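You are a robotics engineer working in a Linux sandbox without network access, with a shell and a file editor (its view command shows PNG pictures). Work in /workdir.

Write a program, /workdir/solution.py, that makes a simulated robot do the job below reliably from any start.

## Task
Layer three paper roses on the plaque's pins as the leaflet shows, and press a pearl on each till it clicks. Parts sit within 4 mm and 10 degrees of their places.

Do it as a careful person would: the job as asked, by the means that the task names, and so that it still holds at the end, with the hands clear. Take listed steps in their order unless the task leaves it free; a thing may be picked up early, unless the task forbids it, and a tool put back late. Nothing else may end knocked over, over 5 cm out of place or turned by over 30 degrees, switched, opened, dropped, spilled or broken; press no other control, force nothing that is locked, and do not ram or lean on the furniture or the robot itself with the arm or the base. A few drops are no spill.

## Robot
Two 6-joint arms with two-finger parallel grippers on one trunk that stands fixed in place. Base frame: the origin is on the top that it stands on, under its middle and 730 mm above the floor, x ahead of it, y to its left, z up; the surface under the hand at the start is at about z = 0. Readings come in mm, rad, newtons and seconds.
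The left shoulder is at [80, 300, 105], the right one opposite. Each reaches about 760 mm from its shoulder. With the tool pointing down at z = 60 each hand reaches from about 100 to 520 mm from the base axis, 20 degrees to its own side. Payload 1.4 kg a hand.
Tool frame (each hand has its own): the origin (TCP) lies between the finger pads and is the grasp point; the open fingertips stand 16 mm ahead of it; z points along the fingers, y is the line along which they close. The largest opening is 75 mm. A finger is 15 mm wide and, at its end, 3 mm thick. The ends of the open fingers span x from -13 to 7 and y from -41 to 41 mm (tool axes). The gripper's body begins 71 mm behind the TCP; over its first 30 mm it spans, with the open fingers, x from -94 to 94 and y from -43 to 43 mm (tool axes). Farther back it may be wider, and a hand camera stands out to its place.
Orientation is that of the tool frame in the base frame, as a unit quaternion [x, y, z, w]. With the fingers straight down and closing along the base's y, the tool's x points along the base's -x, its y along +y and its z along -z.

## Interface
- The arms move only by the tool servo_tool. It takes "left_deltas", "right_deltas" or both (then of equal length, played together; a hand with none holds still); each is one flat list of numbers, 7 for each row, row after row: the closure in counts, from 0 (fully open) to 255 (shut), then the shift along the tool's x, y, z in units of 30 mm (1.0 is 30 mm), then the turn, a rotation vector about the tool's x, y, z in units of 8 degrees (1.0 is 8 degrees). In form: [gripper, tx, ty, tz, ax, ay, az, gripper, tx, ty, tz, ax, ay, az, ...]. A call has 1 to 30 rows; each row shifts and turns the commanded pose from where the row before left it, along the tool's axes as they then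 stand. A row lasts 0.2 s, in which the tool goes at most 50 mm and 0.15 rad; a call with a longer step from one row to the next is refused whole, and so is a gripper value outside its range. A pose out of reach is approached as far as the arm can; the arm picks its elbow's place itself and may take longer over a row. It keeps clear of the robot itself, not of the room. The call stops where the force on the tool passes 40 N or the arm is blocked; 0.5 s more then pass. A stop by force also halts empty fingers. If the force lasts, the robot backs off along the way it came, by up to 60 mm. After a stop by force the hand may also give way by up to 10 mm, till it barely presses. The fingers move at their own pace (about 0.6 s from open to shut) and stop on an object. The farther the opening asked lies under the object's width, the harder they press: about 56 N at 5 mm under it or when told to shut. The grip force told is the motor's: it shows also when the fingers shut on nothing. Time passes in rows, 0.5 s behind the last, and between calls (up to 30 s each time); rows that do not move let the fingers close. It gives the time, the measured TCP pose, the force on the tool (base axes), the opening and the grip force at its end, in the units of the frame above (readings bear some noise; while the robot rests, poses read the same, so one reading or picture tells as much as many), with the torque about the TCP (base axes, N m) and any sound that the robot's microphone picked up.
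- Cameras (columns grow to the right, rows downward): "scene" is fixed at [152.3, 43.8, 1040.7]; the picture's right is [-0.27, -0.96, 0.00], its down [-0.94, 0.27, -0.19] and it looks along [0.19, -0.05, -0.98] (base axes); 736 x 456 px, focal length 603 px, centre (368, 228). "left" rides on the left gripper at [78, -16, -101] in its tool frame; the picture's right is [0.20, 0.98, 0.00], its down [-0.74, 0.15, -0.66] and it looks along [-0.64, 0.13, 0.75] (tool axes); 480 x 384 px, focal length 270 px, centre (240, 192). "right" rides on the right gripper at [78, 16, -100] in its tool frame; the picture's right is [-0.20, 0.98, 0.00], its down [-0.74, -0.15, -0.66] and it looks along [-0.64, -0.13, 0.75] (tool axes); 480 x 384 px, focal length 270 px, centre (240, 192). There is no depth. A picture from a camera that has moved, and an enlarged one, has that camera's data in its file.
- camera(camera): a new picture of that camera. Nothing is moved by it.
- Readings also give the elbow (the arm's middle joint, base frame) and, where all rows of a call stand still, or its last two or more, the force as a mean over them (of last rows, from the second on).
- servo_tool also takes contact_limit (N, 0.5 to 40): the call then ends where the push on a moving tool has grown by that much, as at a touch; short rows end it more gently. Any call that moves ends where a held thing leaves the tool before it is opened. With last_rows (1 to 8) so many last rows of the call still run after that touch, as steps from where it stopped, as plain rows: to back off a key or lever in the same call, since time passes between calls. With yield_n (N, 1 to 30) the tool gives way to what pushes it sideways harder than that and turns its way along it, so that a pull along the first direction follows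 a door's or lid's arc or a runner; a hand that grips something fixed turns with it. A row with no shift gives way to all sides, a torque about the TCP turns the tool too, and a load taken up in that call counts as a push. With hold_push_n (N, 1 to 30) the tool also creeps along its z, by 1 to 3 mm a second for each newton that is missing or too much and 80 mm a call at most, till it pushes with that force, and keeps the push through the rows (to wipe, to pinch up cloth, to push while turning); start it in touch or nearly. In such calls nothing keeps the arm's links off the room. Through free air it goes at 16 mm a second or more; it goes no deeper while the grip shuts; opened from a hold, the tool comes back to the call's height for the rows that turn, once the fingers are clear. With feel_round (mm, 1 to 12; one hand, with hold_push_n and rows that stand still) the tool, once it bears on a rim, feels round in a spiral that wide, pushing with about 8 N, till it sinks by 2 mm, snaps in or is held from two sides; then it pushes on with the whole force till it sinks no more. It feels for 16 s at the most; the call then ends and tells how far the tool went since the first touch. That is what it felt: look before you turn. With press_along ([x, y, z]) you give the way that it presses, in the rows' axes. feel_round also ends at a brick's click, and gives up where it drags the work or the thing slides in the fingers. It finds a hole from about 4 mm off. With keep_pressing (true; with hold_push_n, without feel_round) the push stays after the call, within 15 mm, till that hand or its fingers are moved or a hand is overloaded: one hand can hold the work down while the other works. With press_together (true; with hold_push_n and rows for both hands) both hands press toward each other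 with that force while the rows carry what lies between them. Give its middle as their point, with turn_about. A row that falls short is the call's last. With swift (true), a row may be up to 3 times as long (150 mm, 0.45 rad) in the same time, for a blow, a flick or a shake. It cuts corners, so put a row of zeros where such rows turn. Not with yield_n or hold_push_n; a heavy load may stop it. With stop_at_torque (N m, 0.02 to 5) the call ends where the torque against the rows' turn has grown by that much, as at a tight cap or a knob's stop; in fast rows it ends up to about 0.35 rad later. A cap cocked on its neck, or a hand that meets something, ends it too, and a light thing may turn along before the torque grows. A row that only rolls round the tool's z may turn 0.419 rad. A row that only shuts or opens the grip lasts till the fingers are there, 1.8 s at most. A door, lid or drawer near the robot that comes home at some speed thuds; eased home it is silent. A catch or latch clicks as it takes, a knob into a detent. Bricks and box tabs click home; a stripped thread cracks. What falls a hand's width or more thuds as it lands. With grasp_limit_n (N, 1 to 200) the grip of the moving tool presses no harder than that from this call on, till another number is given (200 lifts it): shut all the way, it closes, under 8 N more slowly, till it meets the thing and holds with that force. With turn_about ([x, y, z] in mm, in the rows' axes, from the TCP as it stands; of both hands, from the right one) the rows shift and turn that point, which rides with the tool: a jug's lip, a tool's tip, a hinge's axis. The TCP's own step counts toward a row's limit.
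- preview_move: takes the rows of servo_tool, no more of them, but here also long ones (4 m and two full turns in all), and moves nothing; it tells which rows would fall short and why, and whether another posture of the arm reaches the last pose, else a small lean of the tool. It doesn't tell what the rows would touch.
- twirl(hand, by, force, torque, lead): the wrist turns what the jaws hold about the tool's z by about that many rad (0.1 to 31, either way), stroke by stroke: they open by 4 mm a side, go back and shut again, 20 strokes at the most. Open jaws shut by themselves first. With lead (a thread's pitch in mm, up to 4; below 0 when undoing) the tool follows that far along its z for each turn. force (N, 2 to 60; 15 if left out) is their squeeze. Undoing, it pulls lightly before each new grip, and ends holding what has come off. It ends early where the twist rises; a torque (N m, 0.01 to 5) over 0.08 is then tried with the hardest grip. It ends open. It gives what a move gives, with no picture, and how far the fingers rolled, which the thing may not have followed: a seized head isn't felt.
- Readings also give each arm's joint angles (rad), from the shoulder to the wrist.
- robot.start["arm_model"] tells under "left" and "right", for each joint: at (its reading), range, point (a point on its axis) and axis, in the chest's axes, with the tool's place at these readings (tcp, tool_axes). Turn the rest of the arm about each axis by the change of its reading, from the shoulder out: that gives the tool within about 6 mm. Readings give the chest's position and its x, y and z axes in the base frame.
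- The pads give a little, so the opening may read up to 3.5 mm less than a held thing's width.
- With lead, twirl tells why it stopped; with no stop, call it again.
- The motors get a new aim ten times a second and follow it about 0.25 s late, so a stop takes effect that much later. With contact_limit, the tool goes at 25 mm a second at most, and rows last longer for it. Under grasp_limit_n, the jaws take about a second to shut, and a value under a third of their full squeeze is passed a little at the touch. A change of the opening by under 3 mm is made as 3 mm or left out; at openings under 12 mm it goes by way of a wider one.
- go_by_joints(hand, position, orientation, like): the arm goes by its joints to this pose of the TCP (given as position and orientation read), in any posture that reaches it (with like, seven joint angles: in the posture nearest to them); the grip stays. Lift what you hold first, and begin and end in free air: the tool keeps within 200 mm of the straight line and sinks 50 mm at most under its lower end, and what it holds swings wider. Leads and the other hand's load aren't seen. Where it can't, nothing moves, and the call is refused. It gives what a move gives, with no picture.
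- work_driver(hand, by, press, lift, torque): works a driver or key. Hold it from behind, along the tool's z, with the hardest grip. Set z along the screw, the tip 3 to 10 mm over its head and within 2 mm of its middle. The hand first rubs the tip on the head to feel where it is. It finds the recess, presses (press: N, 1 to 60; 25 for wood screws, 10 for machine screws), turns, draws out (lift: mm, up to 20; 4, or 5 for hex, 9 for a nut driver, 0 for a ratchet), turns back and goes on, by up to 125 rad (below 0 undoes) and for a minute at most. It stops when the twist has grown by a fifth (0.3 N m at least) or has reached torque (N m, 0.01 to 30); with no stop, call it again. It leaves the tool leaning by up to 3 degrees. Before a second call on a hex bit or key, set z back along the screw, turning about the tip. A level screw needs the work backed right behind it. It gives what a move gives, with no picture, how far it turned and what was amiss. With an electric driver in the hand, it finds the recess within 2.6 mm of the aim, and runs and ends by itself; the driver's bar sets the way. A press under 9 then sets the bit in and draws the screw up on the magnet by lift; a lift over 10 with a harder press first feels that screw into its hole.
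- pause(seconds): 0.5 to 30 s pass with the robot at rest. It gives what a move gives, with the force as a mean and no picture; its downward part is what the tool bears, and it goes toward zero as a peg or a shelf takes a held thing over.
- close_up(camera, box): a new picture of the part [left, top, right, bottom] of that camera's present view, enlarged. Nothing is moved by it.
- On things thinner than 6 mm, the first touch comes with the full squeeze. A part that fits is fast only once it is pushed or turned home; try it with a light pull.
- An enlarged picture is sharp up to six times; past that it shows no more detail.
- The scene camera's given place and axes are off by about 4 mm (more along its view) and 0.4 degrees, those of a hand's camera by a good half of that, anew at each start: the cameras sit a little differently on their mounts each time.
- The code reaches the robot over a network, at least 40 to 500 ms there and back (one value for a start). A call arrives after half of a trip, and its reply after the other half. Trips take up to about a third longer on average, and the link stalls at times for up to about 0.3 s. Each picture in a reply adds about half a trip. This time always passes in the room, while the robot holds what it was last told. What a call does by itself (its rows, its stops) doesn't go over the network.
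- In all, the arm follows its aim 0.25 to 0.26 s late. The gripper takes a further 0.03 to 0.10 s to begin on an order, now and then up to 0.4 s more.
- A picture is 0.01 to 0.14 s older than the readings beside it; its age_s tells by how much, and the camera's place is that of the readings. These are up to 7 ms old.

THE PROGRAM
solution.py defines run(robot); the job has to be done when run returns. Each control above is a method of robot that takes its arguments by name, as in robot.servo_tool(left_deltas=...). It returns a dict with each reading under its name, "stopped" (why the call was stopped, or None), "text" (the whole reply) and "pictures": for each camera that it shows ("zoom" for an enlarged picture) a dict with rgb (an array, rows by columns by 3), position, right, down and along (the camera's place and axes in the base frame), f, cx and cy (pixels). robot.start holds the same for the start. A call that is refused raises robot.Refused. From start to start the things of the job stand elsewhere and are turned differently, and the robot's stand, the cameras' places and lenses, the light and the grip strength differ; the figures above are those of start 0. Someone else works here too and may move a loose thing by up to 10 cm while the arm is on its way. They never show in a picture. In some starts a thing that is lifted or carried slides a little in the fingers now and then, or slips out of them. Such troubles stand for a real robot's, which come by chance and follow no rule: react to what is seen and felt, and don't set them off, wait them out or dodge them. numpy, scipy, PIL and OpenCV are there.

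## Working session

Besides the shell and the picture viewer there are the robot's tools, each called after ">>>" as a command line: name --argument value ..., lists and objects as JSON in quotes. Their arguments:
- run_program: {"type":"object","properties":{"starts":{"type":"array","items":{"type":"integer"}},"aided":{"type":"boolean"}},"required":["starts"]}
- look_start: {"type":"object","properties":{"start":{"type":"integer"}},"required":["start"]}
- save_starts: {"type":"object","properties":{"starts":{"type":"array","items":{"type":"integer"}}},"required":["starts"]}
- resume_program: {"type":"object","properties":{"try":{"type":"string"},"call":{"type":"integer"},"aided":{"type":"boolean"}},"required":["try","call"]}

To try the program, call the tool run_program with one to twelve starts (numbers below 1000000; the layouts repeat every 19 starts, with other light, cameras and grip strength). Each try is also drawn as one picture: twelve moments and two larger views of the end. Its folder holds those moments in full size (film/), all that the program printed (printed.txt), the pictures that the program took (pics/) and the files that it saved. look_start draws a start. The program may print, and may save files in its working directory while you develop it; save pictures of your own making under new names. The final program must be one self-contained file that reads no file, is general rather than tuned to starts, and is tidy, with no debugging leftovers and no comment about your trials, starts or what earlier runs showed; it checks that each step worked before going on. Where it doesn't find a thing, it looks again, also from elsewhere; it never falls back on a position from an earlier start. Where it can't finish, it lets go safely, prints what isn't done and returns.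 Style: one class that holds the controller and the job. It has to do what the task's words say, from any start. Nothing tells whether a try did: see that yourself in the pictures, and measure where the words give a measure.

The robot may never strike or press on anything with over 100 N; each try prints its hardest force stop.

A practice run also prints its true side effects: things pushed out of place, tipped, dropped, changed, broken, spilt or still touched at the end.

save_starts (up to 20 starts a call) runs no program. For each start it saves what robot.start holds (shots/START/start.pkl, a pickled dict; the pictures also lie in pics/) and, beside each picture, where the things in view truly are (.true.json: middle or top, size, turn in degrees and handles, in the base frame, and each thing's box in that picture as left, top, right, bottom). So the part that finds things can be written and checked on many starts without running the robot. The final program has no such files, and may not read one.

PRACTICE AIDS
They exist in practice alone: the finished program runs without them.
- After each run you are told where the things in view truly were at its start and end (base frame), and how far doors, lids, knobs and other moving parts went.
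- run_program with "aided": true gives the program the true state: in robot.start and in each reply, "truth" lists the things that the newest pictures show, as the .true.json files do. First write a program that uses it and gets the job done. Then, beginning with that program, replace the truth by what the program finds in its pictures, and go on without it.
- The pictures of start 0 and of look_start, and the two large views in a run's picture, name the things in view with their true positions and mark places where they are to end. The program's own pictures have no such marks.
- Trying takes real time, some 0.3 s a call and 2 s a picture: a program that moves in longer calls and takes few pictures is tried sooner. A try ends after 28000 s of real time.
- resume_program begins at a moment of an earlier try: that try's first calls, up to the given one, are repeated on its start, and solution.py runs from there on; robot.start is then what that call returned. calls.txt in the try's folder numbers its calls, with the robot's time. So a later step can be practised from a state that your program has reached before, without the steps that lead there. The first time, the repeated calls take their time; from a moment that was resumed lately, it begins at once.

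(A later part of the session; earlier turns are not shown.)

```bash
cd /workdir; sed -n 500,1050p final.py
```

```text
    # ---------------------------------------------------------------- the cameras' true places

    @staticmethod
    def view_of(picture):
        pose = frame(square_up(np.transpose([picture["right"], picture["down"], picture["along"]])), picture["position"])
        return Record(rgb=np.asarray(picture["rgb"]), focal=picture["f"], pose=pose,
                      centre=np.array([picture["cx"], picture["cy"]]) - 0.5)

    def hand_view(self, hand, picture):
        """A picture from the hand, with the camera's pose; the joint readings are brought up to its time."""
        view = self.view_of(picture)
        pose, jacobian = self.chain(hand, hand.joints)
        hand.joints = hand.joints + np.linalg.solve(jacobian, difference(view.pose @ inverse(hand.told_mount), pose))
        view.pose, view.side = self.camera(hand)[0], hand.side
        return view

    def look(self, hand):
        view = self.hand_view(hand, self.robot.camera(camera=hand.side)["pictures"][hand.side])
        self.locate(hand, view)
        return view

    def enlarge(self, hand, view, point, radius):
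        """An enlarged picture round a point of the view that the hand still has."""
        size = np.array(view.rgb.shape[1::-1], float)
        half = size / size[1] * max(radius * view.focal / np.linalg.norm(point - view.pose[:3, 3]), size[1] / 12)
        middle = np.clip(project(view, point), half, size - half)
        box = np.r_[middle - half, middle + half].round().tolist()
        close = self.hand_view(hand, self.robot.close_up(camera=hand.side, box=box)["pictures"]["zoom"])
        close.scale = close.focal / np.linalg.norm(point - view.pose[:3, 3])
        close.free = self.free_of_gripper(hand, close)
        left, top, right, bottom = map(int, box)
        gain = np.median(close.rgb, (0, 1)) / np.median(view.rgb[top:bottom, left:right], (0, 1))
        close.mat_colour = view.mat_colour * gain
        return close

    @staticmethod
    def finger_outline(opening):
        points, tangents = [], []
        for sign in (-1, 1):
            for first, last, count in FINGER_OUTLINE:
                ends = (np.array([first, last]) + [0, opening / 2, 0]) * [1, sign, 1]
                points.append(np.linspace(ends[0], ends[1], count))
                tangents.append(np.tile(ends[1] - ends[0], (count, 1)))
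        return np.vstack(points), np.vstack(tangents)

    def fit_mount(self, hand, views):
        """Find where the camera sits on the gripper from the outline of the open fingers."""
        view, told = views[0], hand.mount
        gradients = [slopes(each, 1.2) for each in views]
        points, tangents = self.finger_outline(FULL_OPENING)

        def strength(pixels, normals):
            return np.mean([np.minimum(edge_strength(each, pixels, normals), 0.12) for each in gradients], 0)

        shifts = np.mgrid[-7:7.1:0.5, -7:7.1:0.5, -12:12.1:1.0].reshape(3, -1).T @ told[:3, :3].T
        score = strength(project(view, points - shifts[:, None], told), outline(view, points, tangents, told)[1])
        change = np.r_[shifts[np.minimum(score, 0.05).mean(1).argmax()], 0, 0, 0]
        for span in (2.5, 1.5, 1.2, 1.2):
            pixels, normals = outline(view, points, tangents, nudged(told, change))
            offsets = np.linspace(-span, span, 31)
            found = strength(pixels[:, None] + offsets[:, None] * normals[:, None], normals[:, None])
            miss = (found ** 6) @ offsets / ((found ** 6).sum(1) + 1e-15)
            weight = np.minimum(found.max(1) / 0.05, 1) / (1 + (2 * miss / span) ** 2) / 0.4 ** 2
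            effect = np.transpose([((project(view, points, nudged(told, change + 1e-4 * each)) - pixels) * normals).sum(1)
                                   for each in np.eye(6)]) / 1e-4
            prior = np.diag([1 / 4.0 ** 2] * 3 + [1 / 0.003 ** 2] * 3)
            change += np.linalg.solve((effect.T * weight) @ effect + prior, (effect.T * weight) @ miss - prior @ change)
        hand.mount = nudged(told, change)

    @staticmethod
    def free_of_gripper(hand, view):
        """1 where the view shows the room, 0 on its own gripper and at its border."""
        finger = np.array([(7, 0, 16), (7, 3, 16), (-6, 0, 16), (-6, 3, 16), (7, 8, -12), (-30, 0, -12), (7, 0, -12)])
        root = np.array([(7, 8, -12), (-30, 0, -12), (7, 0, -12), (8, 28, -55), (-75, 0, -62), (10, -1, -70), (8, 30, -70)])
        shapes = [(shape + [0, hand.opening / 2, 0]) * [1, sign, 1] for shape in (finger, root) for sign in (-1, 1)]
        shapes.append(np.array([(x, y, z) for x in (-60, 8) for y in (-60, 60) for z in (-68, -90)]))
        free = np.zeros(view.rgb.shape[:2], np.float32)
        free[1:-1, 1:-1] = 1
        for shape in shapes:
            cv2.fillConvexPoly(free, cv2.convexHull(project(view, shape, hand.mount).round().astype(np.int32)), 0)
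        return cv2.erode(free, np.ones((5, 5), np.uint8))

    @staticmethod
    def grid_pieces(view):
        """Straight pieces of the mat's light lines: their ends, the axis that they cross, and their lengths."""
        rgb = view.rgb.astype(np.float32)
        level = np.log(rgb.mean(2) + 8)
        du, dv, duu, duv, dvv = (ndimage.gaussian_filter(level, 1.1, order=order)
                                 for order in ((0, 1), (1, 0), (0, 2), (1, 1), (2, 0)))
        bend = (duu + dvv) / 2 - np.hypot((duu - dvv) / 2, duv)
        angle = np.arctan2(-2 * duv, dvv - duu) / 2
        normal = np.dstack([np.cos(angle), np.sin(angle)])
        offset = -(du * normal[..., 0] + dv * normal[..., 1]) / np.minimum(bend, -1e-6)
        red, green, blue = np.moveaxis(cv2.GaussianBlur(rgb, (0, 0), 2.0), 2, 0)
        ridge = (bend < -0.006) & (abs(duu + dvv - bend) < -0.45 * bend) & (abs(offset) * abs(normal).max(2) < 0.6)
        ridge &= (red > 0.98 * green) & (red < 1.5 * green) & (blue > 0.8 * green) & (blue < 1.12 * red)
        ridge[:3] = ridge[-3:] = ridge[:, :3] = ridge[:, -3:] = False
        rows, columns = np.nonzero(ridge)
        pixels = np.c_[columns, rows] + normal[ridge] * offset[ridge][:, None]
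        run = abs(on_level(view, pixels + normal[ridge][:, ::-1] * [1, -1], MAT_TOP) - on_level(view, pixels, MAT_TOP))
        pieces = []
        for axis in (0, 1):
            chosen = (run[:, axis] < 0.58 * run[:, 1 - axis]) & (rays(view, pixels)[:, 2] < -0.2)
            mask = np.zeros(ridge.shape, np.uint8)
            mask[rows[chosen], columns[chosen]] = 1
            count, labels = cv2.connectedComponents(mask)
            label, own = labels[rows[chosen], columns[chosen]], pixels[chosen]
            size = np.maximum(np.bincount(label, minlength=count), 1)
            middle = np.transpose([np.bincount(label, each, count) / size for each in own.T])
            u, v = (own - middle[label]).T
            uu, uv, vv = (np.bincount(label, each, count) / size for each in (u * u, u * v, v * v))
            long = (uu + vv) / 2 + np.hypot((uu - vv) / 2, uv)
            slant = np.arctan2(2 * uv, uu - vv) / 2
            half = np.c_[np.cos(slant), np.sin(slant)] * np.sqrt(long)[:, None]
            straight = (size >= 7) & (uu + vv - long < 0.35 ** 2)
            pieces.append(np.c_[middle - half, middle + half, np.full(count, axis), np.minimum(size, 40)][straight])
        pieces = np.vstack(pieces)
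        return pieces[:, :4].reshape(-1, 2, 2), pieces[:, 4].astype(int), pieces[:, 5]

    @staticmethod
    def rough_grid_pose(view, ends, axis, size):
        """Camera pose from the grid alone, but for whole cells sideways."""
        pose = view.pose.copy()
        along = np.eye(3)[1 - axis]
        for tolerance in (0.1, 0.07, 0.05, 0.03, 0.02, 0.015, 0.01, 0.01):
            sight = rays(view, ends, pose)
            plane = unit(np.cross(sight[:, 0], sight[:, 1]))
            miss, effect = (plane * along).sum(1), np.cross(plane, along)
            weight = size ** 2 / (1 + (miss / tolerance) ** 2) ** 2
            pose[:3, :3] = turn(-np.linalg.solve((effect.T * weight) @ effect + np.eye(3),
                                                 (effect.T * weight) @ miss)) @ pose[:3, :3]
        sight = rays(view, ends.mean(1), pose)
        spread = sight[:, :2] / np.maximum(-sight[:, 2:], 0.05)
        weight = size * (abs(miss) < 0.04) / (1 + (spread ** 2).sum(1))
        heights = pose[2, 3] - MAT_TOP + np.arange(-25, 25, 0.5)
        waves = np.exp(2j * np.pi * heights[:, None] * spread[np.arange(len(axis)), axis] / GRID)
        phases = np.transpose([waves @ (weight * (axis == each)) for each in (0, 1)])
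        best = abs(phases).sum(1).argmax()
        place = -np.angle(phases[best]) * GRID / (2 * np.pi)
        pose[:3, 3] = *(place + np.round((pose[:2, 3] - place) / GRID) * GRID), heights[best] + MAT_TOP
        return pose

    @staticmethod
    def fit_grid(view, ends, axis, size, pose, prior):
        """Refine a camera pose on the grid: the pose, its information matrix and the pieces that fit."""
        pixels, axis, size = ends.reshape(-1, 2), np.repeat(axis, 2), np.repeat(size, 2)
        index, expected = np.arange(len(axis)), view.pose
        for tolerance in (6, 4, 3, 2, 1.5, 1, 0.7, 0.5, 0.4, 0.4):
            sight = rays(view, pixels, pose)
            fall = np.minimum(sight[:, 2], -0.05)
            depth = (MAT_TOP - pose[2, 3]) / fall
            slide = np.eye(3)[axis] - np.outer(sight[index, axis] / fall, UP)
            scale = view.focal / depth / np.linalg.norm(slide, axis=1)
            miss = ((pose[axis, 3] + sight[index, axis] * depth + GRID / 2) % GRID - GRID / 2) * scale
            effect = np.c_[slide, np.cross(sight * depth[:, None], slide)] * scale[:, None]
            weight = size / 20 / (1 + (miss / tolerance) ** 2) ** 2 / max(0.3, tolerance / 2) ** 2
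            certainty = (effect.T * weight) @ effect
            pose = nudged(pose, -np.linalg.solve(certainty + prior,
                                                 (effect.T * weight) @ miss + prior @ difference(pose, expected)))
        return pose, certainty, (abs(miss) < 0.7).reshape(-1, 2).all(1)

    def locate(self, hand, view):
        """Give a hand's view its true pose, and learn the arm's errors from it."""
        view.pose, effect = self.camera(hand)
        view.side, view.opening, view.on_grid = hand.side, hand.opening, np.zeros((0, 2))
        view.free = self.free_of_gripper(hand, view)
        ends, axis, size = self.grid_pieces(view)
        useful = sample(view.free, ends.mean(1)) > 0.99
        if hand.knows_mat:
            useful &= box_distance(on_level(view, ends.mean(1), MAT_TOP)[:, :2] - self.mat, MAT_HALF) < 0
        ends, axis, size = ends[useful], axis[useful], size[useful]
        doubt = effect @ hand.doubt @ effect.T
        for roughly in (False, True)[int(np.trace(doubt[:3, :3]) > 3.0 ** 2):] if len(axis) >= 10 else ():
            start = self.rough_grid_pose(view, ends, axis, size) if roughly else view.pose
            prior = np.linalg.inv(doubt) / (100 if roughly else 1)
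            pose, _, fits = self.fit_grid(view, ends, axis, size, start, prior)
            places = on_level(view, ends.mean(1), MAT_TOP)[:, :2]
            near = np.linalg.norm(places - places[:, None], axis=2) < 1.5 * GRID
            gridded = (near @ (size * fits) > 0.6 * (near @ size)) & (near @ (fits & (axis == 0))) & (near @ (fits & (axis == 1)))
            if (gridded & fits).sum() >= (30 if roughly else 10) and size[gridded].sum() > 0.25 * size.sum():
                pose, certainty, fits = self.fit_grid(view, ends[gridded], axis[gridded], size[gridded], pose, prior)
                if roughly:
                    pose[:2, 3] -= self.whole_cells(difference(pose, view.pose), doubt)
                self.learn(hand, pose, certainty)
                view.pose = self.camera(hand)[0]
                lines = on_level(view, ends[gridded][fits].mean(1), MAT_TOP)
                view.on_grid = lines[:, :2]
                hand.mat_colour = np.median(sample(view.rgb, project(view, lines + [5, 5, 0])), 0)
                break
        view.mat_colour = hand.mat_colour

    @staticmethod
    def whole_cells(miss, doubt):
        """By how many whole cells a grid pose is off, judged by how the arm's errors hang together."""
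        likely = doubt[:2, 2:] @ np.linalg.solve(doubt[2:, 2:], miss[2:])
        return np.round((miss[:2] - likely) / GRID) * GRID

    # ---------------------------------------------------------------- the plaque

    def plaque_frame(self, place=None):
        x, y, angle = self.plaque if place is None else place
        return frame(turn([0, 0, angle]), (x, y, 0))

    def pin(self, index):
        return carry(self.plaque_frame(), [*PINS[index], PIN_TOP])

    def plaque_outline(self, view):
        """Points, in the plaque's frame, where the view sees its top edge right against the mat, and outward normals."""
        eye = carry(inverse(self.plaque_frame()), view.pose[:3, 3])
        points, normals = [np.zeros((0, 3))], [np.zeros((0, 3))]
        for axis in (0, 1):
            for sign in (-1, 1):
                if sign * eye[axis] < PLAQUE_HALF[axis] + 4:
                    run = np.arange(4 - PLAQUE_HALF[1 - axis], PLAQUE_HALF[1 - axis] - 3, 3.0)
                    edge = np.full((len(run), 3), PLAQUE_EDGE)
                    edge[:, axis], edge[:, 1 - axis] = sign * PLAQUE_HALF[axis], run
                    points.append(edge)
                    normals.append(np.tile(sign * np.eye(3)[axis], (len(run), 1)))
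        return np.vstack(points), np.vstack(normals)

    def find_plaque(self, views):
        """Rough place of the plaque: the white rectangle in the views, seen from above."""
        cell, corner = 2.0, np.array([60.0, -400.0])
        places = np.dstack([*np.moveaxis(np.moveaxis(np.mgrid[:260, :400], 0, 2) * cell + corner, 2, 0),
                            np.full((260, 400), PLAQUE_TOP)])
        vote = np.zeros(places.shape[:2], np.float32)
        for view in views:
            pixels = project(view, places)
            white = (sample(view.rgb, pixels) / view.mat_colour).min(2) > 1.4
            vote += (2 * white - 1) * (sample(view.free, pixels) > 0.99)
        best = (0.0, None)
        for angle in np.radians(np.arange(-45, 46, 1.5)):
            local = abs(np.moveaxis(np.mgrid[-75:76, -75:76], 0, 2) * cell @ turn([0, 0, angle])[:2, :2]) - PLAQUE_HALF
            shape = np.where(local.max(2) < 0, 1.0, np.where(local.max(2) < 14, -2.0, 0.0)).astype(np.float32)
            score = cv2.filter2D(np.sign(vote), -1, shape, borderType=cv2.BORDER_CONSTANT)
            if score.max() > best[0]:
                best = score.max(), np.r_[np.array(np.unravel_index(score.argmax(), score.shape)) * cell + corner, angle]
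        return best[1] if best[0] * cell ** 2 > 0.3 * 4 * PLAQUE_HALF.prod() else None

    def track_plaque(self, view):
        """Refine the plaque's place, together with the camera's, on its edges; False if they aren't there."""
        hand = self.hands[view.side]
        effect = self.camera(hand)[1]
< truncated lines 244-327 >
...' colours, judged against the mat's, and of where bright light may have washed each out."""
        level = np.log((cv2.GaussianBlur(view.rgb.astype(np.float32), (0, 0), 0.8) + 4) / (view.mat_colour + 4))
        red, blue, light = level[..., 0] - level[..., 1], level[..., 2] - level[..., 1], level.mean(2)
        behind = on_level(view, np.dstack(np.indices(red.shape)[::-1]), MAT_TOP)[..., :2]
        over_mat = (abs(behind - self.mat) < MAT_HALF - 9).all(2)
        patches = ndimage.label(red > 0.18)[0]
        scarlet = np.bincount(patches.ravel(), ((red > 0.4) & (red - blue > 0.5)).ravel()) > 0.22 * np.bincount(patches.ravel())
        masks = dict(green=(red < -0.33) & (blue < -0.22), teal=(red < -0.48) & (blue >= -0.22),
                     pink=(red > 0.18) & (blue > 0.17) & ~scarlet[patches],
                     yellow=(blue < np.where(over_mat, -0.26, np.minimum(-0.47 + 0.25 * light, -0.38))) & (red > -0.25),
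                     white=(blue - red + 0.25 * light > 0.17) & (abs(red + 0.12) < 0.16) & (light > -0.1))
        sheen, glare = view.rgb.max(2) > 210, (view.rgb[..., :2] >= (248, 225)).all(2)
        return masks, dict(green=sheen & (red < -0.22), teal=sheen & (red < -0.22), pink=view.rgb[..., 0] >= 235,
                           yellow=glare | (sheen & (blue < -0.02)))

    def read_colours(self, view, scale):
        """Give a view a map for each colour: 1 where it shows it, -1 where it doesn't, 0 where it can't tell."""
        free, (masks, washed_out) = view.free > 0, self.colours(view)
        for index, height in enumerate(self.heights):
            foot = self.pin(index) * [1, 1, 0] + PLAQUE_TOP * UP
            free &= ~self.paint(view, np.vstack([foot + circle(4, 8), foot + circle(4, 8) + 33 * UP]))
            if height:
                free &= ~self.paint(view, np.vstack([foot + circle(31) + 7 * UP, foot + circle(15) + (8 + 7 * height) * UP]))
        band = carry(self.plaque_frame(), [(x, y, z) for x in (-66, -42) for y in (-118, 118) for z in (MAT_TOP, PLAQUE_TOP)])
        masks["teal"] &= ~self.paint(view, band)
        for colour in ("green",) + ROSES:
            filled = np.zeros(free.shape, np.uint8)
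            patches = opened(masks[colour] & free, 0.7 * scale).astype(np.uint8)
            for contour in cv2.findContours(patches, cv2.RETR_EXTERNAL, cv2.CHAIN_APPROX_SIMPLE)[0]:
                cv2.fillPoly(filled, [cv2.convexHull(contour) if colour == "green" else contour], 1)
            masks[colour] = filled > 0
        masks["white"] = opened(masks["white"], 1.5 * scale)
        view.maps = {colour: ((2 * mask - 1) * free).astype(np.float32) for colour, mask in masks.items()}
        for colour, mask in washed_out.items():
            view.maps[colour] *= masks[colour] | ~mask
        light = cv2.GaussianBlur(np.log(view.rgb.astype(np.float32) + 8).max(2), (0, 0), 0.4 * scale)
        dip = cv2.morphologyEx(light, cv2.MORPH_BLACKHAT, np.ones((int(8 * scale),) * 2))
        view.bright = opened(cv2.morphologyEx(light, cv2.MORPH_TOPHAT, np.ones((int(20 * scale),) * 2)) > 0.3, 1.5 * scale)
        view.maps["white"] *= view.bright | ~opened(masks["white"], 10 * scale)
        view.slopes = slopes(view, 0.25 * scale)
        view.maps["hole"] = cv2.GaussianBlur(np.minimum(dip / 0.4, 1) * free, (0, 0), 1.2 * scale)

    def resting(self, kind, centres, axes):
        """Middles, skins and normals of parts with these axes, let down onto the ground at these places."""
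        points, normals = (each @ standing(axes).transpose(0, 2, 1) for each in self.skins[kind])
        points = points + centres[:, None] * [1, 1, 0]
        lift = (self.ground(points) - points[..., 2]).max(1)
        lift = np.where(axes[:, 2] < -0.9, np.maximum(lift, self.ground(centres) + MIDDLE), lift)
        return np.c_[centres[:, :2], lift], points + lift[:, None, None] * UP, normals

    def agreement(self, part, view, centres, points, normals):
        """Areas of these skins: where a view bears them out, where it doesn't, and all that faces it."""
        facing = np.maximum(np.einsum("hpi,hi->hp", normals, unit(view.pose[:3, 3] - centres)), 0)
        pixels = project(view, points)
        seen = sample(view.maps[part.colour], pixels)
        if part.kind == "pearl":
            sleeve = self.skins["pearl"][0][:, 2] < SLEEVE - MIDDLE
            seen = np.where(sleeve, sample(view.maps["yellow"], pixels), seen)
        return (facing * np.maximum(seen, 0)).sum(1), (facing * np.maximum(-seen, 0)).sum(1), facing.sum(1)

    @staticmethod
    def pearl_edges(view, centres, axes):
        """The share of these pearls' outlines along which a view shows an edge."""
        across = circle(1, 36) @ standing(unit(centres.mean(0) - view.pose[:3, 3])).T
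        along = axes @ across.T
        spokes = across - along[..., None] * axes[:, None]
        profile = np.array(PROFILES["pearl"]) - (0, MIDDLE)
        corner = profile[(np.dstack([np.linalg.norm(spokes, axis=2), along]) @ profile.T).argmax(2)]
        pixels = project(view, centres[:, None] + unit(spokes + 1e-9) * corner[..., :1] + axes[:, None] * corner[..., 1:])
        sides = (np.roll(pixels, -1, 1) - pixels)[:, :, None] + 1e-9
        pixels = pixels[:, :, None] + sides * np.array([[1 / 6], [3 / 6], [5 / 6]])
        strength = edge_strength(view.slopes, pixels, unit(sides)[..., ::-1] * (1, -1)) * sample(view.free, pixels)
        length = np.linalg.norm(sides, axis=3)
        return ((strength / (strength + 0.012)) * length).sum((1, 2)) / (3 * length.sum((1, 2)))

    @staticmethod
    def hub_edges(kind, view, centres, axes):
        """The share of these layers' flat undersides round which a view shows an edge."""
        spokes = circle(1) @ standing(axes).transpose(0, 2, 1)
        rims = (centres - MIDDLE * axes)[:, None] + PROFILES[kind][0][0] * spokes
        strength = edge_strength(view.slopes, *outline(view, rims, np.cross(axes[:, None], spokes)))
        return (strength / (strength + 0.012)).mean(1)

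    @staticmethod
    def holes(view, centres, axes):
        """How squarely these layers face a view, below zero with their undersides, and how dark it shows their holes."""
        facing = (unit(view.pose[:3, 3] - centres) * axes).sum(1)
        return facing, sample(view.maps["hole"], project(view, centres + axes * (HUB * (facing[:, None] > 0) - MIDDLE)))

    def fit_scores(self, part, centres, axes):
        """Middles of a part let down at these places with these axes, and how well each fits its sightings."""
        centres, points, normals = self.resting(part.kind, centres, axes)
        total, width = 0.0, WIDTHS[part.kind]
        for view in part.sightings:
            borne, belied, _ = self.agreement(part, view, centres, points, normals)
            if part.kind == "pearl":
                total = total + borne - 0.4 * belied + 150 * self.pearl_edges(view, centres, axes)
            else:
                facing, hole = self.holes(view, centres, axes)
                hub = self.hub_edges(part.kind, view, centres, axes) - 0.7
                total = total + borne - belied + 2 * width * hole * (abs(facing) > 0.5) + 12 * width * hub * (facing < -0.3)
        return centres, total

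    def polish(self, part, centre, axis, keeps_tilt):
        """Score, middle and axis of the best fit near a guess."""
        for spread in (2.5, 1.6, 1.0, 0.6, 0.35, 0.2):
            steps = np.vstack([np.zeros(6), self.random.normal(size=(40, 6))]) * spread
            axes = unit(axis + 0.08 * steps[:, 3:])
            if keeps_tilt:
                axes = np.c_[unit(axes[:, :2] + 1e-9) * np.hypot(*axis[:2]), np.full(len(axes), axis[2])]
            centres, scores = self.fit_scores(part, centre + steps[:, :3], axes)
            centre, axis = centres[scores.argmax()], axes[scores.argmax()]
        return scores.max(), centre, axis

    def fit_part(self, part):
        """Set the part where, and as, it fits its sightings best: at rest, unless leaning on something fits clearly better."""
        eye, width = part.sightings[-1].pose[:3, 3], WIDTHS[part.kind]

        def best_of(axes, count, keeps_tilt):
            centres = np.tile(part.centre, (len(axes), 1))
            for _ in range(2):
                heights = self.resting(part.kind, centres, axes)[0][:, 2:]
                centres = eye + (part.centre - eye) * (heights - eye[2]) / (part.centre[2] - eye[2])
            order = np.argsort(-self.fit_scores(part, centres, axes)[1])
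            starts = [order[0]]
            for each in order[:40]:
                if (axes[starts] @ axes[each]).max() < 0.85 and len(starts) < count:
                    starts.append(each)
            return max((self.polish(part, centres[each], axes[each], keeps_tilt) for each in starts), key=lambda fit: fit[0])

        fits = []
        for tilt in np.radians(RESTS[part.kind]):
            axes = np.unique((circle(np.sin(tilt), 24) + np.cos(tilt) * UP).round(9), axis=0)
            score, centre, axis = best_of(axes, 3, True)
            is_usual = tilt == 0 or (part.kind == "pearl" and tilt < 2)
            fits.append((score - width * len(part.sightings) * (not is_usual), centre, axis))
        _, part.centre, _ = max(fits, key=lambda fit: fit[0])
        score, centre, axis = best_of(np.vstack([part.axis, unit(self.random.normal(size=(200, 3)))]), 6, False)
        is_level = np.ptp(self.ground(centre + circle(width / 2, 16))) == 0
        fits.append((score - max(0.6 * width, 14) * len(part.sightings) * (4 if is_level else 1), centre, axis))
        part.score, part.centre, part.axis = max(fits, key=lambda fit: fit[0])

    def judge(self, part, view):
        """The shares of a part that a view can judge and that it bears out, and the part's mask there."""
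        lying = self.resting(part.kind, part.centre[None], part.axis[None])
        borne, belied, whole = (each[0] for each in self.agreement(part, view, *lying))
        return (borne + belied) / whole, borne / (borne + belied + 1e-6), self.paint(view, lying[1][0])

    def blobs(self, view, colour):
        """Patches of a colour that no known part explains: their middles near the ground, breadths, lengths and masks."""
        unexplained = (view.maps[colour] > 0) & (view.bright | (colour != "white"))
        for part in self.parts:
            mask = self.judge(part, view)[2]
            is_alike = colour == part.colour or (colour, part.kind) == ("yellow", "pearl")
            if mask.any():
                unexplained &= ~widened(mask, 4 + 0.12 * np.sqrt(mask.sum()) if is_alike else 2)
        _, labels, stats, middles = cv2.connectedComponentsWithStats(unexplained.astype(np.uint8))
        for label in np.flatnonzero(stats[1:, 4] >= 12) + 1:
            centre = on_level(view, middles[label], MAT_TOP + MIDDLE)
            centre = on_level(view, middles[label], self.ground(centre) + MIDDLE)
            sight = centre - view.pose[:3, 3]
            if -sight[2] > 0.5 * np.linalg.norm(sight) and self.in_workspace(centre):
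                spots = unit(rays(view, np.argwhere(labels == label)[:, ::-1])) * np.linalg.norm(sight)
                breadth, length = 4 * np.sqrt(np.linalg.eigvalsh(np.cov(spots.T))[1:])
                yield centre, breadth, length, labels == label

    def stands_out(self, view, patch):
        """Whether a white patch is neither glare nor a corner of the plaque."""
        corners = [(*(PLAQUE_HALF * (x, y)), z) for x in (-1, 1) for y in (-1, 1) for z in (MAT_TOP, PLAQUE_TOP)]
        on_plaque = self.paint(view, carry(self.plaque_frame(), corners))[patch].mean() > 0.5
        return not on_plaque and np.median(view.rgb[patch]) > 1.55 * np.median(view.rgb[widened(patch, 6) & ~widened(patch, 3)])

    def forget(self, part):
        self.parts = [each for each in self.parts if each is not part]
        self.last_seen[part.kind, part.colour] = part.centre

    def observe(self, hand, view, but=None, doubted=None):
        """Bring the list of loose parts up to date with the view that the hand has; those of a doubted colour are named anew."""
        self.read_colours(view, 1.3)
        for part in self.parts:
            judged, borne, _ = self.judge(part, view)
            in_plain_view = judged > 0.7 and unit(view.pose[:3, 3] - part.centre)[2] > 0.65
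            is_gone = borne < (0.12 if part.kind == "pearl" else 0.3)
            if part is not but and in_plain_view and (is_gone or part.colour == doubted):
                self.forget(part)
        for colour, possible in KINDS_OF_COLOUR.items():
            for centre, breadth, length, patch in self.blobs(view, colour):
                kinds = [kind for kind in possible if 0.55 < length / WIDTHS[kind] < 1.5 and breadth > 0.25 * WIDTHS[kind]]
                whole = (view.free[widened(patch, 2)] > 0).mean() > 0.97
                if kinds and whole and (colour != "white" or self.stands_out(view, patch)):
                    self.name_blob(self.enlarge(hand, view, centre, 0.6 * length + 18), kinds, colour, centre)

    def read_close(self, close, but=None):
        """Read the colours of an enlarged view, leaving out the other known parts that it shows."""
        self.read_colours(close, close.scale)
        for part in self.parts:
            _, borne, mask = self.judge(part, close)
            if part is not but and borne > 0.85:
                close.maps[part.colour] *= ~mask

    def name_blob(self, close, kinds, colour, centre):
        """List the part that an enlarged patch of colour is, if any, in place of an older sighting of it."""
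        self.read_close(close)
        found = []
        for kind in kinds:
            part = Record(kind=kind, colour="white" if kind == "pearl" else colour, centre=centre, axis=UP, sightings=[close])
            self.fit_part(part)
            if self.is_borne_out(part, close):
                found.append(part)
        if found:
            part = max(found, key=lambda part: part.score * np.sqrt(self.judge(part, close)[0]))
            same = [each for each in self.parts
                    if each.colour == part.colour and np.linalg.norm(each.centre - part.centre) < 0.6 * WIDTHS[each.kind]]
            if all(WIDTHS[each.kind] <= WIDTHS[part.kind] for each in same):
                self.parts = [part] + [each for each in self.parts if not any(each is other for other in same)]

    def is_borne_out(self, part, close):
        """Whether an enlarged view shows this part, a layer with its hole, and little of its colour round it."""
        judged, borne, mask = self.judge(part, close)
        rim = widened(mask, 3.5 * close.scale) & ~widened(mask, 1.5 * close.scale)
        spill = (close.maps["yellow" if part.kind == "pearl" else part.colour][rim] > 0).sum() / max(rim.sum(), 1)
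        if part.kind == "pearl":
            fits = borne > 0.15 and self.pearl_edges(close, part.centre[None], part.axis[None])[0] > 0.7
        else:
            facing, darkness = self.holes(close, part.centre + circle(2, 8), part.axis[None])
```

```bash
cd /workdir; sed -n 742,828p final.py; echo ......; sed -n 1050,1330p final.py
```

```text
        effect = self.camera(hand)[1]
        prior = np.zeros((9, 9))
        prior[:6, :6] = np.linalg.inv(effect @ hand.doubt @ effect.T)
        prior[6:, 6:] = np.diag([1 / 3.0 ** 2, 1 / 3.0 ** 2, 1 / 0.03 ** 2])
        points, outward = self.plaque_outline(view)
        level = ndimage.gaussian_filter(view.rgb.min(2).astype(np.float32), 0.7)
        change = np.zeros(9)

        def pixels_of(change, shift=0.0):
            places = carry(self.plaque_frame(self.plaque + change[6:]), points + shift * outward)
            return project(view, places, nudged(view.pose, change))

        free = sample(view.free, pixels_of(change)) > 0.99
        for span in (9.0, 5.0, 2.5, 2.0):
            pixels = pixels_of(change)
            normals = outline(view, carry(self.plaque_frame(), points), np.cross(UP, outward) @ self.plaque_frame()[:3, :3].T)[1]
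            normals *= np.sign(((pixels_of(change, 0.5) - pixels) * normals).sum(1))[:, None]
            offsets = np.arange(-span, span + 0.01, 0.25)
            line = pixels[:, None] + offsets[:, None] * normals[:, None]
            inner, outer = sample(level, line - 0.7 * normals[:, None]), sample(level, line + 0.7 * normals[:, None])
            drop = np.maximum(inner - outer, 0)
            best = drop.argmax(1)
            sharp = drop * (abs(offsets - offsets[best][:, None]) <= 1.0)
            miss = sharp ** 3 @ offsets / ((sharp ** 3).sum(1) + 1e-9)
            edge = pixels + miss[:, None] * normals
            found = free & (sample(level, edge - 2 * normals) > 1.45 * sample(level, edge + 2 * normals) + 4)
            found &= (best > 0) & (best < len(offsets) - 1)
            effect = np.transpose([((pixels_of(change + 1e-4 * each) - pixels) * normals).sum(1) for each in np.eye(9)]) / 1e-4
            step = np.zeros(9)
            for tolerance in (span, span / 2, span / 4):
                weight = found / (1 + ((miss - effect @ step) / tolerance) ** 2) ** 2 / 0.6 ** 2
                step = np.linalg.solve((effect.T * weight) @ effect + prior, (effect.T * weight) @ miss - prior @ change)
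            change += step
        fits = found & (abs(miss - effect @ step) < 0.8)
        fewest = min((fits & (outward[:, axis] != 0)).sum() for axis in (0, 1))
        unmoved = np.linalg.norm(change[6:] * [1, 1, 100]) < 1.0
        if (fewest < 6 and not unmoved) or fits.sum() < max(15, 0.35 * free.sum()):
            return False
        self.plaque = self.plaque + change[6:]
        self.learn(hand, nudged(view.pose, change), np.diag([1e4] * 3 + [1e8] * 3))
        view.pose = self.camera(hand)[0]
        return True

    def find_mark(self, close, kind, base, axis):
        """Pixel of a part's base, found near base by the rims of a layer's hole or a pearl's sleeve, and how clear they are."""
        spokes = circle(1) @ standing(axis).T
        sight = close.pose[:3, 3] - base
        slant = sight / (sight @ axis) - axis
        if kind == "pearl":
            radius, height, upper = PROFILES[kind][0][0], SLEEVE, spokes @ unit(slant) > 0.4
            lower = upper
        else:
            radius, height, upper = HOLE, HUB, np.ones(len(spokes), bool)
            lower = np.linalg.norm(HOLE * spokes + HUB * slant, axis=1) < HOLE - 0.3
        points = base + np.vstack([radius * spokes[lower], radius * spokes[upper] + height * axis])
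        pixels, normals = outline(close, points, np.cross(axis, np.vstack([spokes[lower], spokes[upper]])))
        gradients = slopes(close, 1.3)
        best, usual = np.zeros(2), None
        for width, step in ((3.5 * close.scale, 1.0), (1.5, 0.1)):
            shifts = best + np.mgrid[-width:width + 0.01:step, -width:width + 0.01:step].reshape(2, -1).T
            score = np.sqrt(edge_strength(gradients, pixels + shifts[:, None], normals)).mean(1)
            best, usual = shifts[score.argmax()], usual or np.median(score)
        return project(close, base) + best, score.max() / usual

    # ---------------------------------------------------------------- finding the parts

    def ground(self, places):
        """Height of the table, the mat or the plaque under these places."""
        on_plaque = (abs((places[..., :2] - self.plaque[:2]) @ self.plaque_frame()[:2, :2]) < PLAQUE_HALF).all(-1)
        return np.where(on_plaque, PLAQUE_TOP, MAT_TOP * (abs(places[..., :2] - self.mat) < MAT_HALF).all(-1))

    def in_workspace(self, place):
        behind_leaflet = place[0] > self.mat[0] + LEAFLET_FOOT and abs(place[1] - self.mat[1]) < LEAFLET_HALF + 100
        return box_distance(place[:2] - self.mat, MAT_HALF) < 160 and not behind_leaflet

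    @staticmethod
    def paint(view, points):
        """Mask of what the hull of these points covers in a view."""
        mask = np.zeros(view.rgb.shape[:2], np.uint8)
        if carry(inverse(view.pose), points)[:, 2].min() > 20:
            cv2.fillConvexPoly(mask, cv2.convexHull((project(view, points) * 16).astype(np.int32)), 1, shift=4)
        return mask > 0

    def colours(self, view):
        """Masks of the parts' colours, judged against the mat's, and of where bright light may have washed each out."""
        level = np.log((cv2.GaussianBlur(view.rgb.astype(np.float32), (0, 0), 0.8) + 4) / (view.mat_colour + 4))
        red, blue, light = level[..., 0] - level[..., 1], level[..., 2] - level[..., 1], level.mean(2)
......
            facing, darkness = self.holes(close, part.centre + circle(2, 8), part.axis[None])
            fits = borne > 0.77 and (darkness.max() > 0.15 or abs(facing[0]) < (0.67 if part.kind == "small" else 0.5))
        return fits and judged > 0.4 and spill < 0.25 and self.in_workspace(part.centre)

    # ---------------------------------------------------------------- planning

    @staticmethod
    def foot(hand):
        return hand.points[0, :2] + hand.errors[18:20]

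    def bearing(self, hand, places):
        outward = places[..., :2] - self.foot(hand)
        return np.arctan2(outward[..., 1], outward[..., 0])

    def distance(self, hand, places):
        return np.linalg.norm(places[..., :2] - self.foot(hand), axis=-1)

    def other(self, hand):
        return self.hands[SIDES[1 - SIDES.index(hand.side)]]

    def nearest_hand(self, place):
        return min(self.hands.values(), key=lambda hand: self.distance(hand, place))

    @staticmethod
    def gripper_points(opening):
        """Points round the fingers, the gripper's body and the camera, in the tool frame."""
        finger = [(x, opening / 2 + y, z) for z, back, thick in FINGER_SECTIONS for x in (7, (7 + back) / 2, back) for y in (0, thick)]
        body = [(x, y, -66) for x in np.linspace(-97, 97, 7) for y in (0, 23, 46)]
        rear = [(x, y, -104) for x in (-97, 108) for y in (0, 23, 46)]
        half = np.array(finger + body + rear)
        return np.vstack([half, half * [1, -1, 1]])

    def lowest(self, pose):
        """Height of the gripper's lowest point at a tool pose."""
        return carry(pose, self.gripper_points(0))[:, 2].min()

    def gaps(self, points, but):
        """How far points are from the things on the mat and round it, but for one part."""
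        flat, height = points[..., :2], points[..., 2]
        on_plaque = (flat - self.plaque[:2]) @ self.plaque_frame()[:2, :2]
        blocks = [(box_distance(on_plaque, PLAQUE_HALF), PLAQUE_TOP - 4)]
        for index, count in enumerate(self.heights):
            apart = np.linalg.norm(on_plaque - PINS[index], axis=-1)
            blocks += [(apart - 7, PIN_TOP + 10 * (count == len(STEPS)))] + [(apart - 29, PLAQUE_TOP + 9 + 5.5 * count)] * (count > 0)
        for part in self.parts:
            if part is not but:
                radius = WIDTHS[part.kind] / 2 + 3 * (part.kind == "pearl")
                blocks.append((np.linalg.norm(flat - part.centre[:2], axis=-1) - radius,
                               part.centre[2] + 8 + 0.7 * radius * np.hypot(*part.axis[:2])))
        return np.min([self.leaflet_gaps(points)] + [np.maximum(outside, height - top) for outside, top in blocks], 0)

    def leaflet_gaps(self, points):
        return np.maximum(self.mat[0] + LEAFLET_FOOT + LEAFLET_SLOPE * points[..., 2] - points[..., 0],
                          abs(points[..., 1] - self.mat[1]) - LEAFLET_HALF)

    def crowding(self, poses, part):
        """A cost for each tool pose that grows as the open gripper comes near other things."""
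        points = self.gripper_points(WIDTHS[part.kind] + SPARE_OPENING) @ poses[:, :3, :3].transpose(0, 2, 1) + poses[:, None, :3, 3]
        over_mat = np.maximum(box_distance(points[..., :2] - self.mat, MAT_HALF), points[..., 2] + 4 - MAT_TOP)
        gaps = np.min([self.gaps(points, part), over_mat, points[..., 2] + 4], 0)
        beside_mat = np.minimum(self.mat[1] - MAT_HALF[1] - 20 - points[..., 1], CLUTTER_HEIGHT) - points[..., 2]
        wrist_room = self.leaflet_gaps(poses[:, :3, 3] - 165 * poses[:, :3, 2])
        return np.maximum(5.5 - gaps.min(1), 0) ** 2 + np.clip(beside_mat.max(1), 0, 30) / 3 + (np.maximum(85 - wrist_room, 0) / 5) ** 2

    def grasp(self, part, heading, lean, depth=1.0):
        """Tool pose that holds a part at its widest, as deep as its support allows; a layer on its face, by its hub."""
        rotation, widest = attitude(heading, lean), part.centre + 4 * part.axis
        if self.lies_on_face(part):
            return pose_with(rotation, part.centre - 1.5 * part.axis, (7 * np.sign(lean), 0, TIP + 0.7))
        reserve = 7.0 if part.kind != "pearl" else 3.5 if part.axis[2] > 0.8 else 5.5
        pose = pose_with(rotation, widest, (0.5 + 5 * np.sin(lean), 0, TIP - reserve * depth))
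        support = (part.centre + self.skins[part.kind][0] @ standing(part.axis).T)[:, 2].min()
        lowest = carry(pose, [(7, 0, TIP), (-8, 0, TIP)])[:, 2].min()
        return pose @ frame(None, (0, 0, -max(support + 1.5 - lowest, 0) / np.cos(lean)))

    def over_pin(self, hand, index, lean, base, gap):
        """Tool pose that holds a part's base, a point of the tool, this far over a pin's tip."""
        return pose_with(attitude(self.bearing(hand, self.pin(index)), lean), self.pin(index) + gap * UP, base)

    @staticmethod
    def aversion(hand, poses):
        """A cost for each tool pose that is like one at which a step of this hand has failed."""
        cost = np.zeros(len(poses))
        for miss in hand.misses:
            apart = np.linalg.norm(poses[:, :2, 3] - miss[:2, 3], axis=1)
            cost += 10 * np.exp(((poses[:, :3, :3] * miss[:3, :3]).sum((1, 2)) - 3) / 0.15 - (apart / 40) ** 2)
        return cost

    def options(self, part, attempt):
        """Ways to take a part, each with its cost: hand, pose, lean, and the lean to set it down with, if it must be.

        A part is set down tilted as little as can be; one that lies upside down, on its side.
        """
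        ways = [(heading, lean, depth) for heading in np.radians(np.arange(0, 360, 10)) for lean in LEANS for depth in (1.0, 0.55)]
        poses = np.array([self.grasp(part, *way) for way in ways])
        ready = part.axis[2] == 1 and self.is_on_level(part)
        ends = FLIP_LEANS if self.lies_on_face(part) else LEANS
        wanted = np.radians(85) * (part.axis[2] < -0.3)
        costs = self.crowding(poses, part) + 2 * max(attempt - 3, 0) * self.random.random(len(poses)) ** 0.3
        for hand in self.hands.values():
            for (heading, lean, depth), pose, cost in zip(ways, poses, costs + self.aversion(hand, poses)):
                tilt = np.arctan2(part.axis[:2] @ (np.cos(heading), np.sin(heading)), part.axis[2])
                skew = np.arcsin(min(abs(pose[:3, 1] @ part.axis), 1))
                twist = wrapped(heading - self.bearing(hand, part.centre))
                cost += 3 * (depth < 1) + 2 * abs(lean) + 0.7 * twist ** 2 + self.distance(hand, part.centre) / 400
                cost += 25 * max(-lean - 0.4, 0) * (part.kind == "pearl")
                if ready and 0 <= lean <= np.radians(HOLE_IN_VIEW[part.kind]):
                    yield cost + 3 * lean, hand, pose, lean, None
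                cost += 7 + 2 * attempt * ready
                tilts = np.maximum(abs(wrapped(lean + tilt - ends)) - wanted, 0)
                for left, end in sorted(zip(np.hypot(tilts, skew), ends))[:3]:
                    if part.kind != "pearl" or left < np.radians(29) + wanted / 4:
                        yield cost + 2 * abs(end) + (left / 0.17) ** 2 + (skew / 0.14) ** 2, hand, pose, lean, end
                if part.kind == "pearl" and part.axis[2] < 0.8 and not wanted:
                    yield cost + 18 + (min(skew, np.pi / 2 - skew) / 0.25) ** 2, hand, pose, lean, lean

    def plan(self, part, index, attempt):
        """The best grasp of a part, to take it to a pin or else to set it down upright and within better reach."""
        best, least, strains = None, np.inf, {}
        for cost, hand, pose, lean, end in sorted(self.options(part, attempt), key=lambda option: option[0]):
            if cost >= least:
                break
            plan = Record(part=part, hand=hand, pose=pose, lean=lean, end=end, index=index)
            picking, putting = (hand.side, pose.tobytes()), (hand.side, end, lean)
            if picking not in strains:
                strains[picking] = self.strain(hand, pose)
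            if putting not in strains and strains[picking] < np.inf:
                if end is None:
                    strains[putting] = self.strain(hand, self.over_pin(hand, index, lean, (0, 0, TIP + 6), 4))
                else:
                    strains[putting] = self.plan_put(plan, end)[0]
            cost += strains[picking] * (1.0 if end is None else 0.4) + strains.get(putting, 0)
            if cost < least:
                best, least = plan, cost
        if best is None:
            raise RuntimeError("no hand can take it where it lies")
        return best

    def strain(self, hand, pose):
        """A cost of a tool pose: endless out of reach or too near the robot; high for a straight elbow or near the leaflet."""
        camera, tips = carry(pose, [CAMERA, (0, 0, TIP)])
        room = np.hypot(self.distance(hand, camera), max(camera[2] - SHOULDER_HEIGHT, 0))
        twist = wrapped(np.arctan2(-pose[0, 1], pose[1, 1]) - self.bearing(hand, tips))
        if room < (130 if camera[2] < 80 else 112) or self.distance(hand, tips) < 100 + 65 * min(twist ** 2, 1):
            return np.inf
        joints = self.reach(hand, pose, 0.065)
        bulk = carry(pose, [*self.gripper_points(0), WRIST])
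        if joints is None or min(self.distance(self.other(hand), bulk).min(), np.hypot(*bulk[:, :2].T).min()) < 70:
            return np.inf
        forearm = self.chain(hand, np.r_[joints[:3], hand.zero[3:]])[0] @ inverse(hand.rest)
        forearm_room = self.leaflet_gaps(carry(forearm, hand.points[3]) + hand.errors[18:21] + (FOREARM_END, 0, 0))
        return (max(1.05 - joints[2], 0) / 0.05) ** 2 + (max(62 - forearm_room, 0) / 4) ** 2

    @staticmethod
    def lies_on_face(part):
        return part.axis[2] < -0.3 and part.kind != "pearl"

    def is_on_level(self, part):
        heights = self.ground(part.centre + circle(4, 8))
        return np.ptp(heights) == 0 and abs(part.centre[2] - MIDDLE - heights[0]) < 0.3

    def righting_cost(self, hand, pearl, poses):
        """A cost for each pose of a lying pearl: to be stood up it is taken from its dome's end, with the tool leaning outward."""
        places, sleeves = poses[:, :3, 3], -poses[:, :2, 2]
        grasps = np.array([pose_with(attitude(np.arctan2(y, x), LEANS[-1]), place) for (x, y), place in zip(sleeves, places)])
        inward = (sleeves * unit(self.foot(hand) - places[:, :2])).sum(1)
        return 8 * np.maximum(inward + 0.2, 0) + np.minimum(self.crowding(grasps, pearl), 12)

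    def plan_put(self, plan, lean):
        """Cost and tool pose of setting the grasped part down at a free spot of the mat, handy for its pin."""
        hand, part = plan.hand, plan.part
        held = inverse(plan.pose) @ frame(standing(part.axis), part.centre)
        level = attitude(0, lean) @ held[:3, :3]
        height = MAT_TOP - (self.skins[part.kind][0] @ level[2]).min()
        spots = np.mgrid[-125:126:25, -340:341:25].reshape(2, -1).T + self.mat
        spots = np.c_[spots, np.full(len(spots), height)]
        room = np.minimum(self.gaps(spots * [1, 1, 0] + MAT_TOP * UP, part) - WIDTHS[part.kind] / 2, 45)
        usable = (room > 10) & (self.distance(hand, spots) > 170) & (self.distance(hand, spots) < 480)
        spots, room = spots[usable], room[usable]
        server = self.nearest_hand(self.pin(plan.index))
        cost = ((45 - room) / 12) ** 2 + np.maximum(self.distance(server, spots) - 370, 0) / 15 + abs(self.distance(hand, spots) - 290) / 100
        cost += np.linalg.norm(spots - self.pin(plan.index), axis=1) / 150
        cost += 4 * sum(np.linalg.norm(spots - tried, axis=1) < 55 for tried in self.spots_tried)
        twists = np.radians([0, 40, -40, 80, -80])
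        poses = np.array([pose_with(attitude(self.bearing(hand, spot) + twist, lean), spot, held[:3, 3])
                          for twist in twists for spot in spots]).reshape(-1, 4, 4)
        if not len(poses):
            return np.inf, None
        poses[:, 2, 3] += max(MAT_TOP + 1.5 - self.lowest(poses[0]), 0)
        cost = np.tile(cost, len(twists)) + np.repeat(twists ** 2, len(spots)) + self.crowding(poses, part) + self.aversion(hand, poses)
        if part.kind == "pearl" and level[2, 2] < 0.8:
            cost += self.righting_cost(server, part, poses @ held)
        for each in np.argsort(cost):
            if cost[each] < 40 and self.strain(hand, poses[each]) < 16:
                return cost[each], poses[each]
        return np.inf, None

    # ---------------------------------------------------------------- looking round

    def round_foot(self, hand, radius, outward, height, lean):
        """Tool pose at a distance from the arm's foot, so many degrees to its own side."""
        heading = np.radians(outward) * (1 if hand.side == "left" else -1)
        place = self.foot(hand) + radius * np.array([np.cos(heading), np.sin(heading)])
        return pose_with(attitude(heading, np.radians(lean)), np.r_[place, height])

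    def park(self, hand):
        if not hand.parked:
            self.go(hand, self.round_foot(hand, *PARKING), rise=120 - self.lowest(self.tool(hand)))
            with suppress(self.robot.Refused):
                self.restate(hand)
            hand.parked = True

    def travel(self, hand, pose):
        """Take the tool up, over and down to a pose, with the other hand out of the way."""
        self.park(self.other(hand))
        hand.parked, hand.goal = False, pose
        here = self.tool(hand)
        way = difference(pose, here)
        if np.hypot(*way[:2]) < 10 and np.linalg.norm(way[3:]) < 0.2:
            self.go(hand, pose)
        else:
            self.go(hand, pose, rise=CLEAR_HEIGHT - self.lowest(here), fall=CLEAR_HEIGHT - self.lowest(pose))

    def calibrate(self, hand):
        """Learn an arm's errors over the mat, and tie the arm to the mat's middle. Gives the views."""
        views = [self.view_of(self.robot.start["pictures"][hand.side])]
        self.fit_mount(hand, views)
        self.locate(hand, views[0])
        for place in FIRST_LOOKS:
            self.go(hand, self.round_foot(hand, *place))
            views.append(self.look(hand))
        self.park(hand)
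        lines = np.round(np.vstack([view.on_grid for view in views]) / GRID).astype(int)
        if len(lines) < 200:
            raise RuntimeError("the mat is not in view")
        ahead = np.convolve(np.bincount(lines[:, 0].clip(0)), np.ones(int(2 * MAT_HALF[0] / GRID))).argmax()
        rows, counts = np.unique(lines[:, 1], return_counts=True)
        side = 1 if hand.side == "left" else -1
        last_lines = np.array([ahead, side * (side * rows[counts >= 8]).max()]) * GRID
        middle = last_lines - (MAT_HALF - GRID / 2) * (1, side)
        self.mat = middle if self.mat is None else self.mat
        hand.errors[18:20] += self.mat - middle
        hand.knows_mat = True
        for view in views:
            view.pose[:2, 3] += self.mat - middle
        return views

    def look_at(self, place, height=110.0):
        """Look at a place of the table from above, with the nearer hand; from higher up beyond the mat's ends."""
        hand = self.nearest_hand(place)
        radius = np.clip(self.distance(hand, place) - 30, 140, 430)
        outward = np.degrees(self.bearing(hand, place)) * (1 if hand.side == "left" else -1)
        height += 25 * (abs(place[1] - self.mat[1]) > MAT_HALF[1] - 80)
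        self.travel(hand, self.round_foot(hand, radius, np.clip(outward, -75, 75), height, -8 * (radius < 220)))
        if hand.opening < FULL_OPENING - 5:
            self.set_grip(hand, FULL_OPENING)
        return hand, self.look(hand)

    def search(self, is_found, near, offset, height, colour=None):
        """Look the table over, from near a place outward, till something is found."""
        last = np.asarray(near[:2])
        places = [last, *(np.mgrid[-170:151:160, -400:401:160].reshape(2, -1).T + self.mat + offset)]
        while places and not is_found():
            hand = self.nearest_hand(last)
            cost = [np.linalg.norm(each - last) + np.linalg.norm(each - near[:2]) + 150 * (self.nearest_hand(each) is not hand)
                    for each in places]
            last = places.pop(int(np.argmin(cost)))
            self.observe(*self.look_at(last, height), doubted=colour)

    # ---------------------------------------------------------------- taking and setting down

    def settle(self, hand, point, goal, sideways, upward, tries=4):
        """Bring a point of the tool to a goal, going by the arm's readings."""
        for _ in range(tries):
            place = carry(self.tool(hand), point)
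            miss = goal - place
            if np.hypot(*miss[:2]) < sideways and abs(miss[2]) < upward:
                break
            self.shift(hand, place, miss * [1, 1, abs(miss[2]) > 0.7 * upward])

    def inspect(self, hand, part):
```

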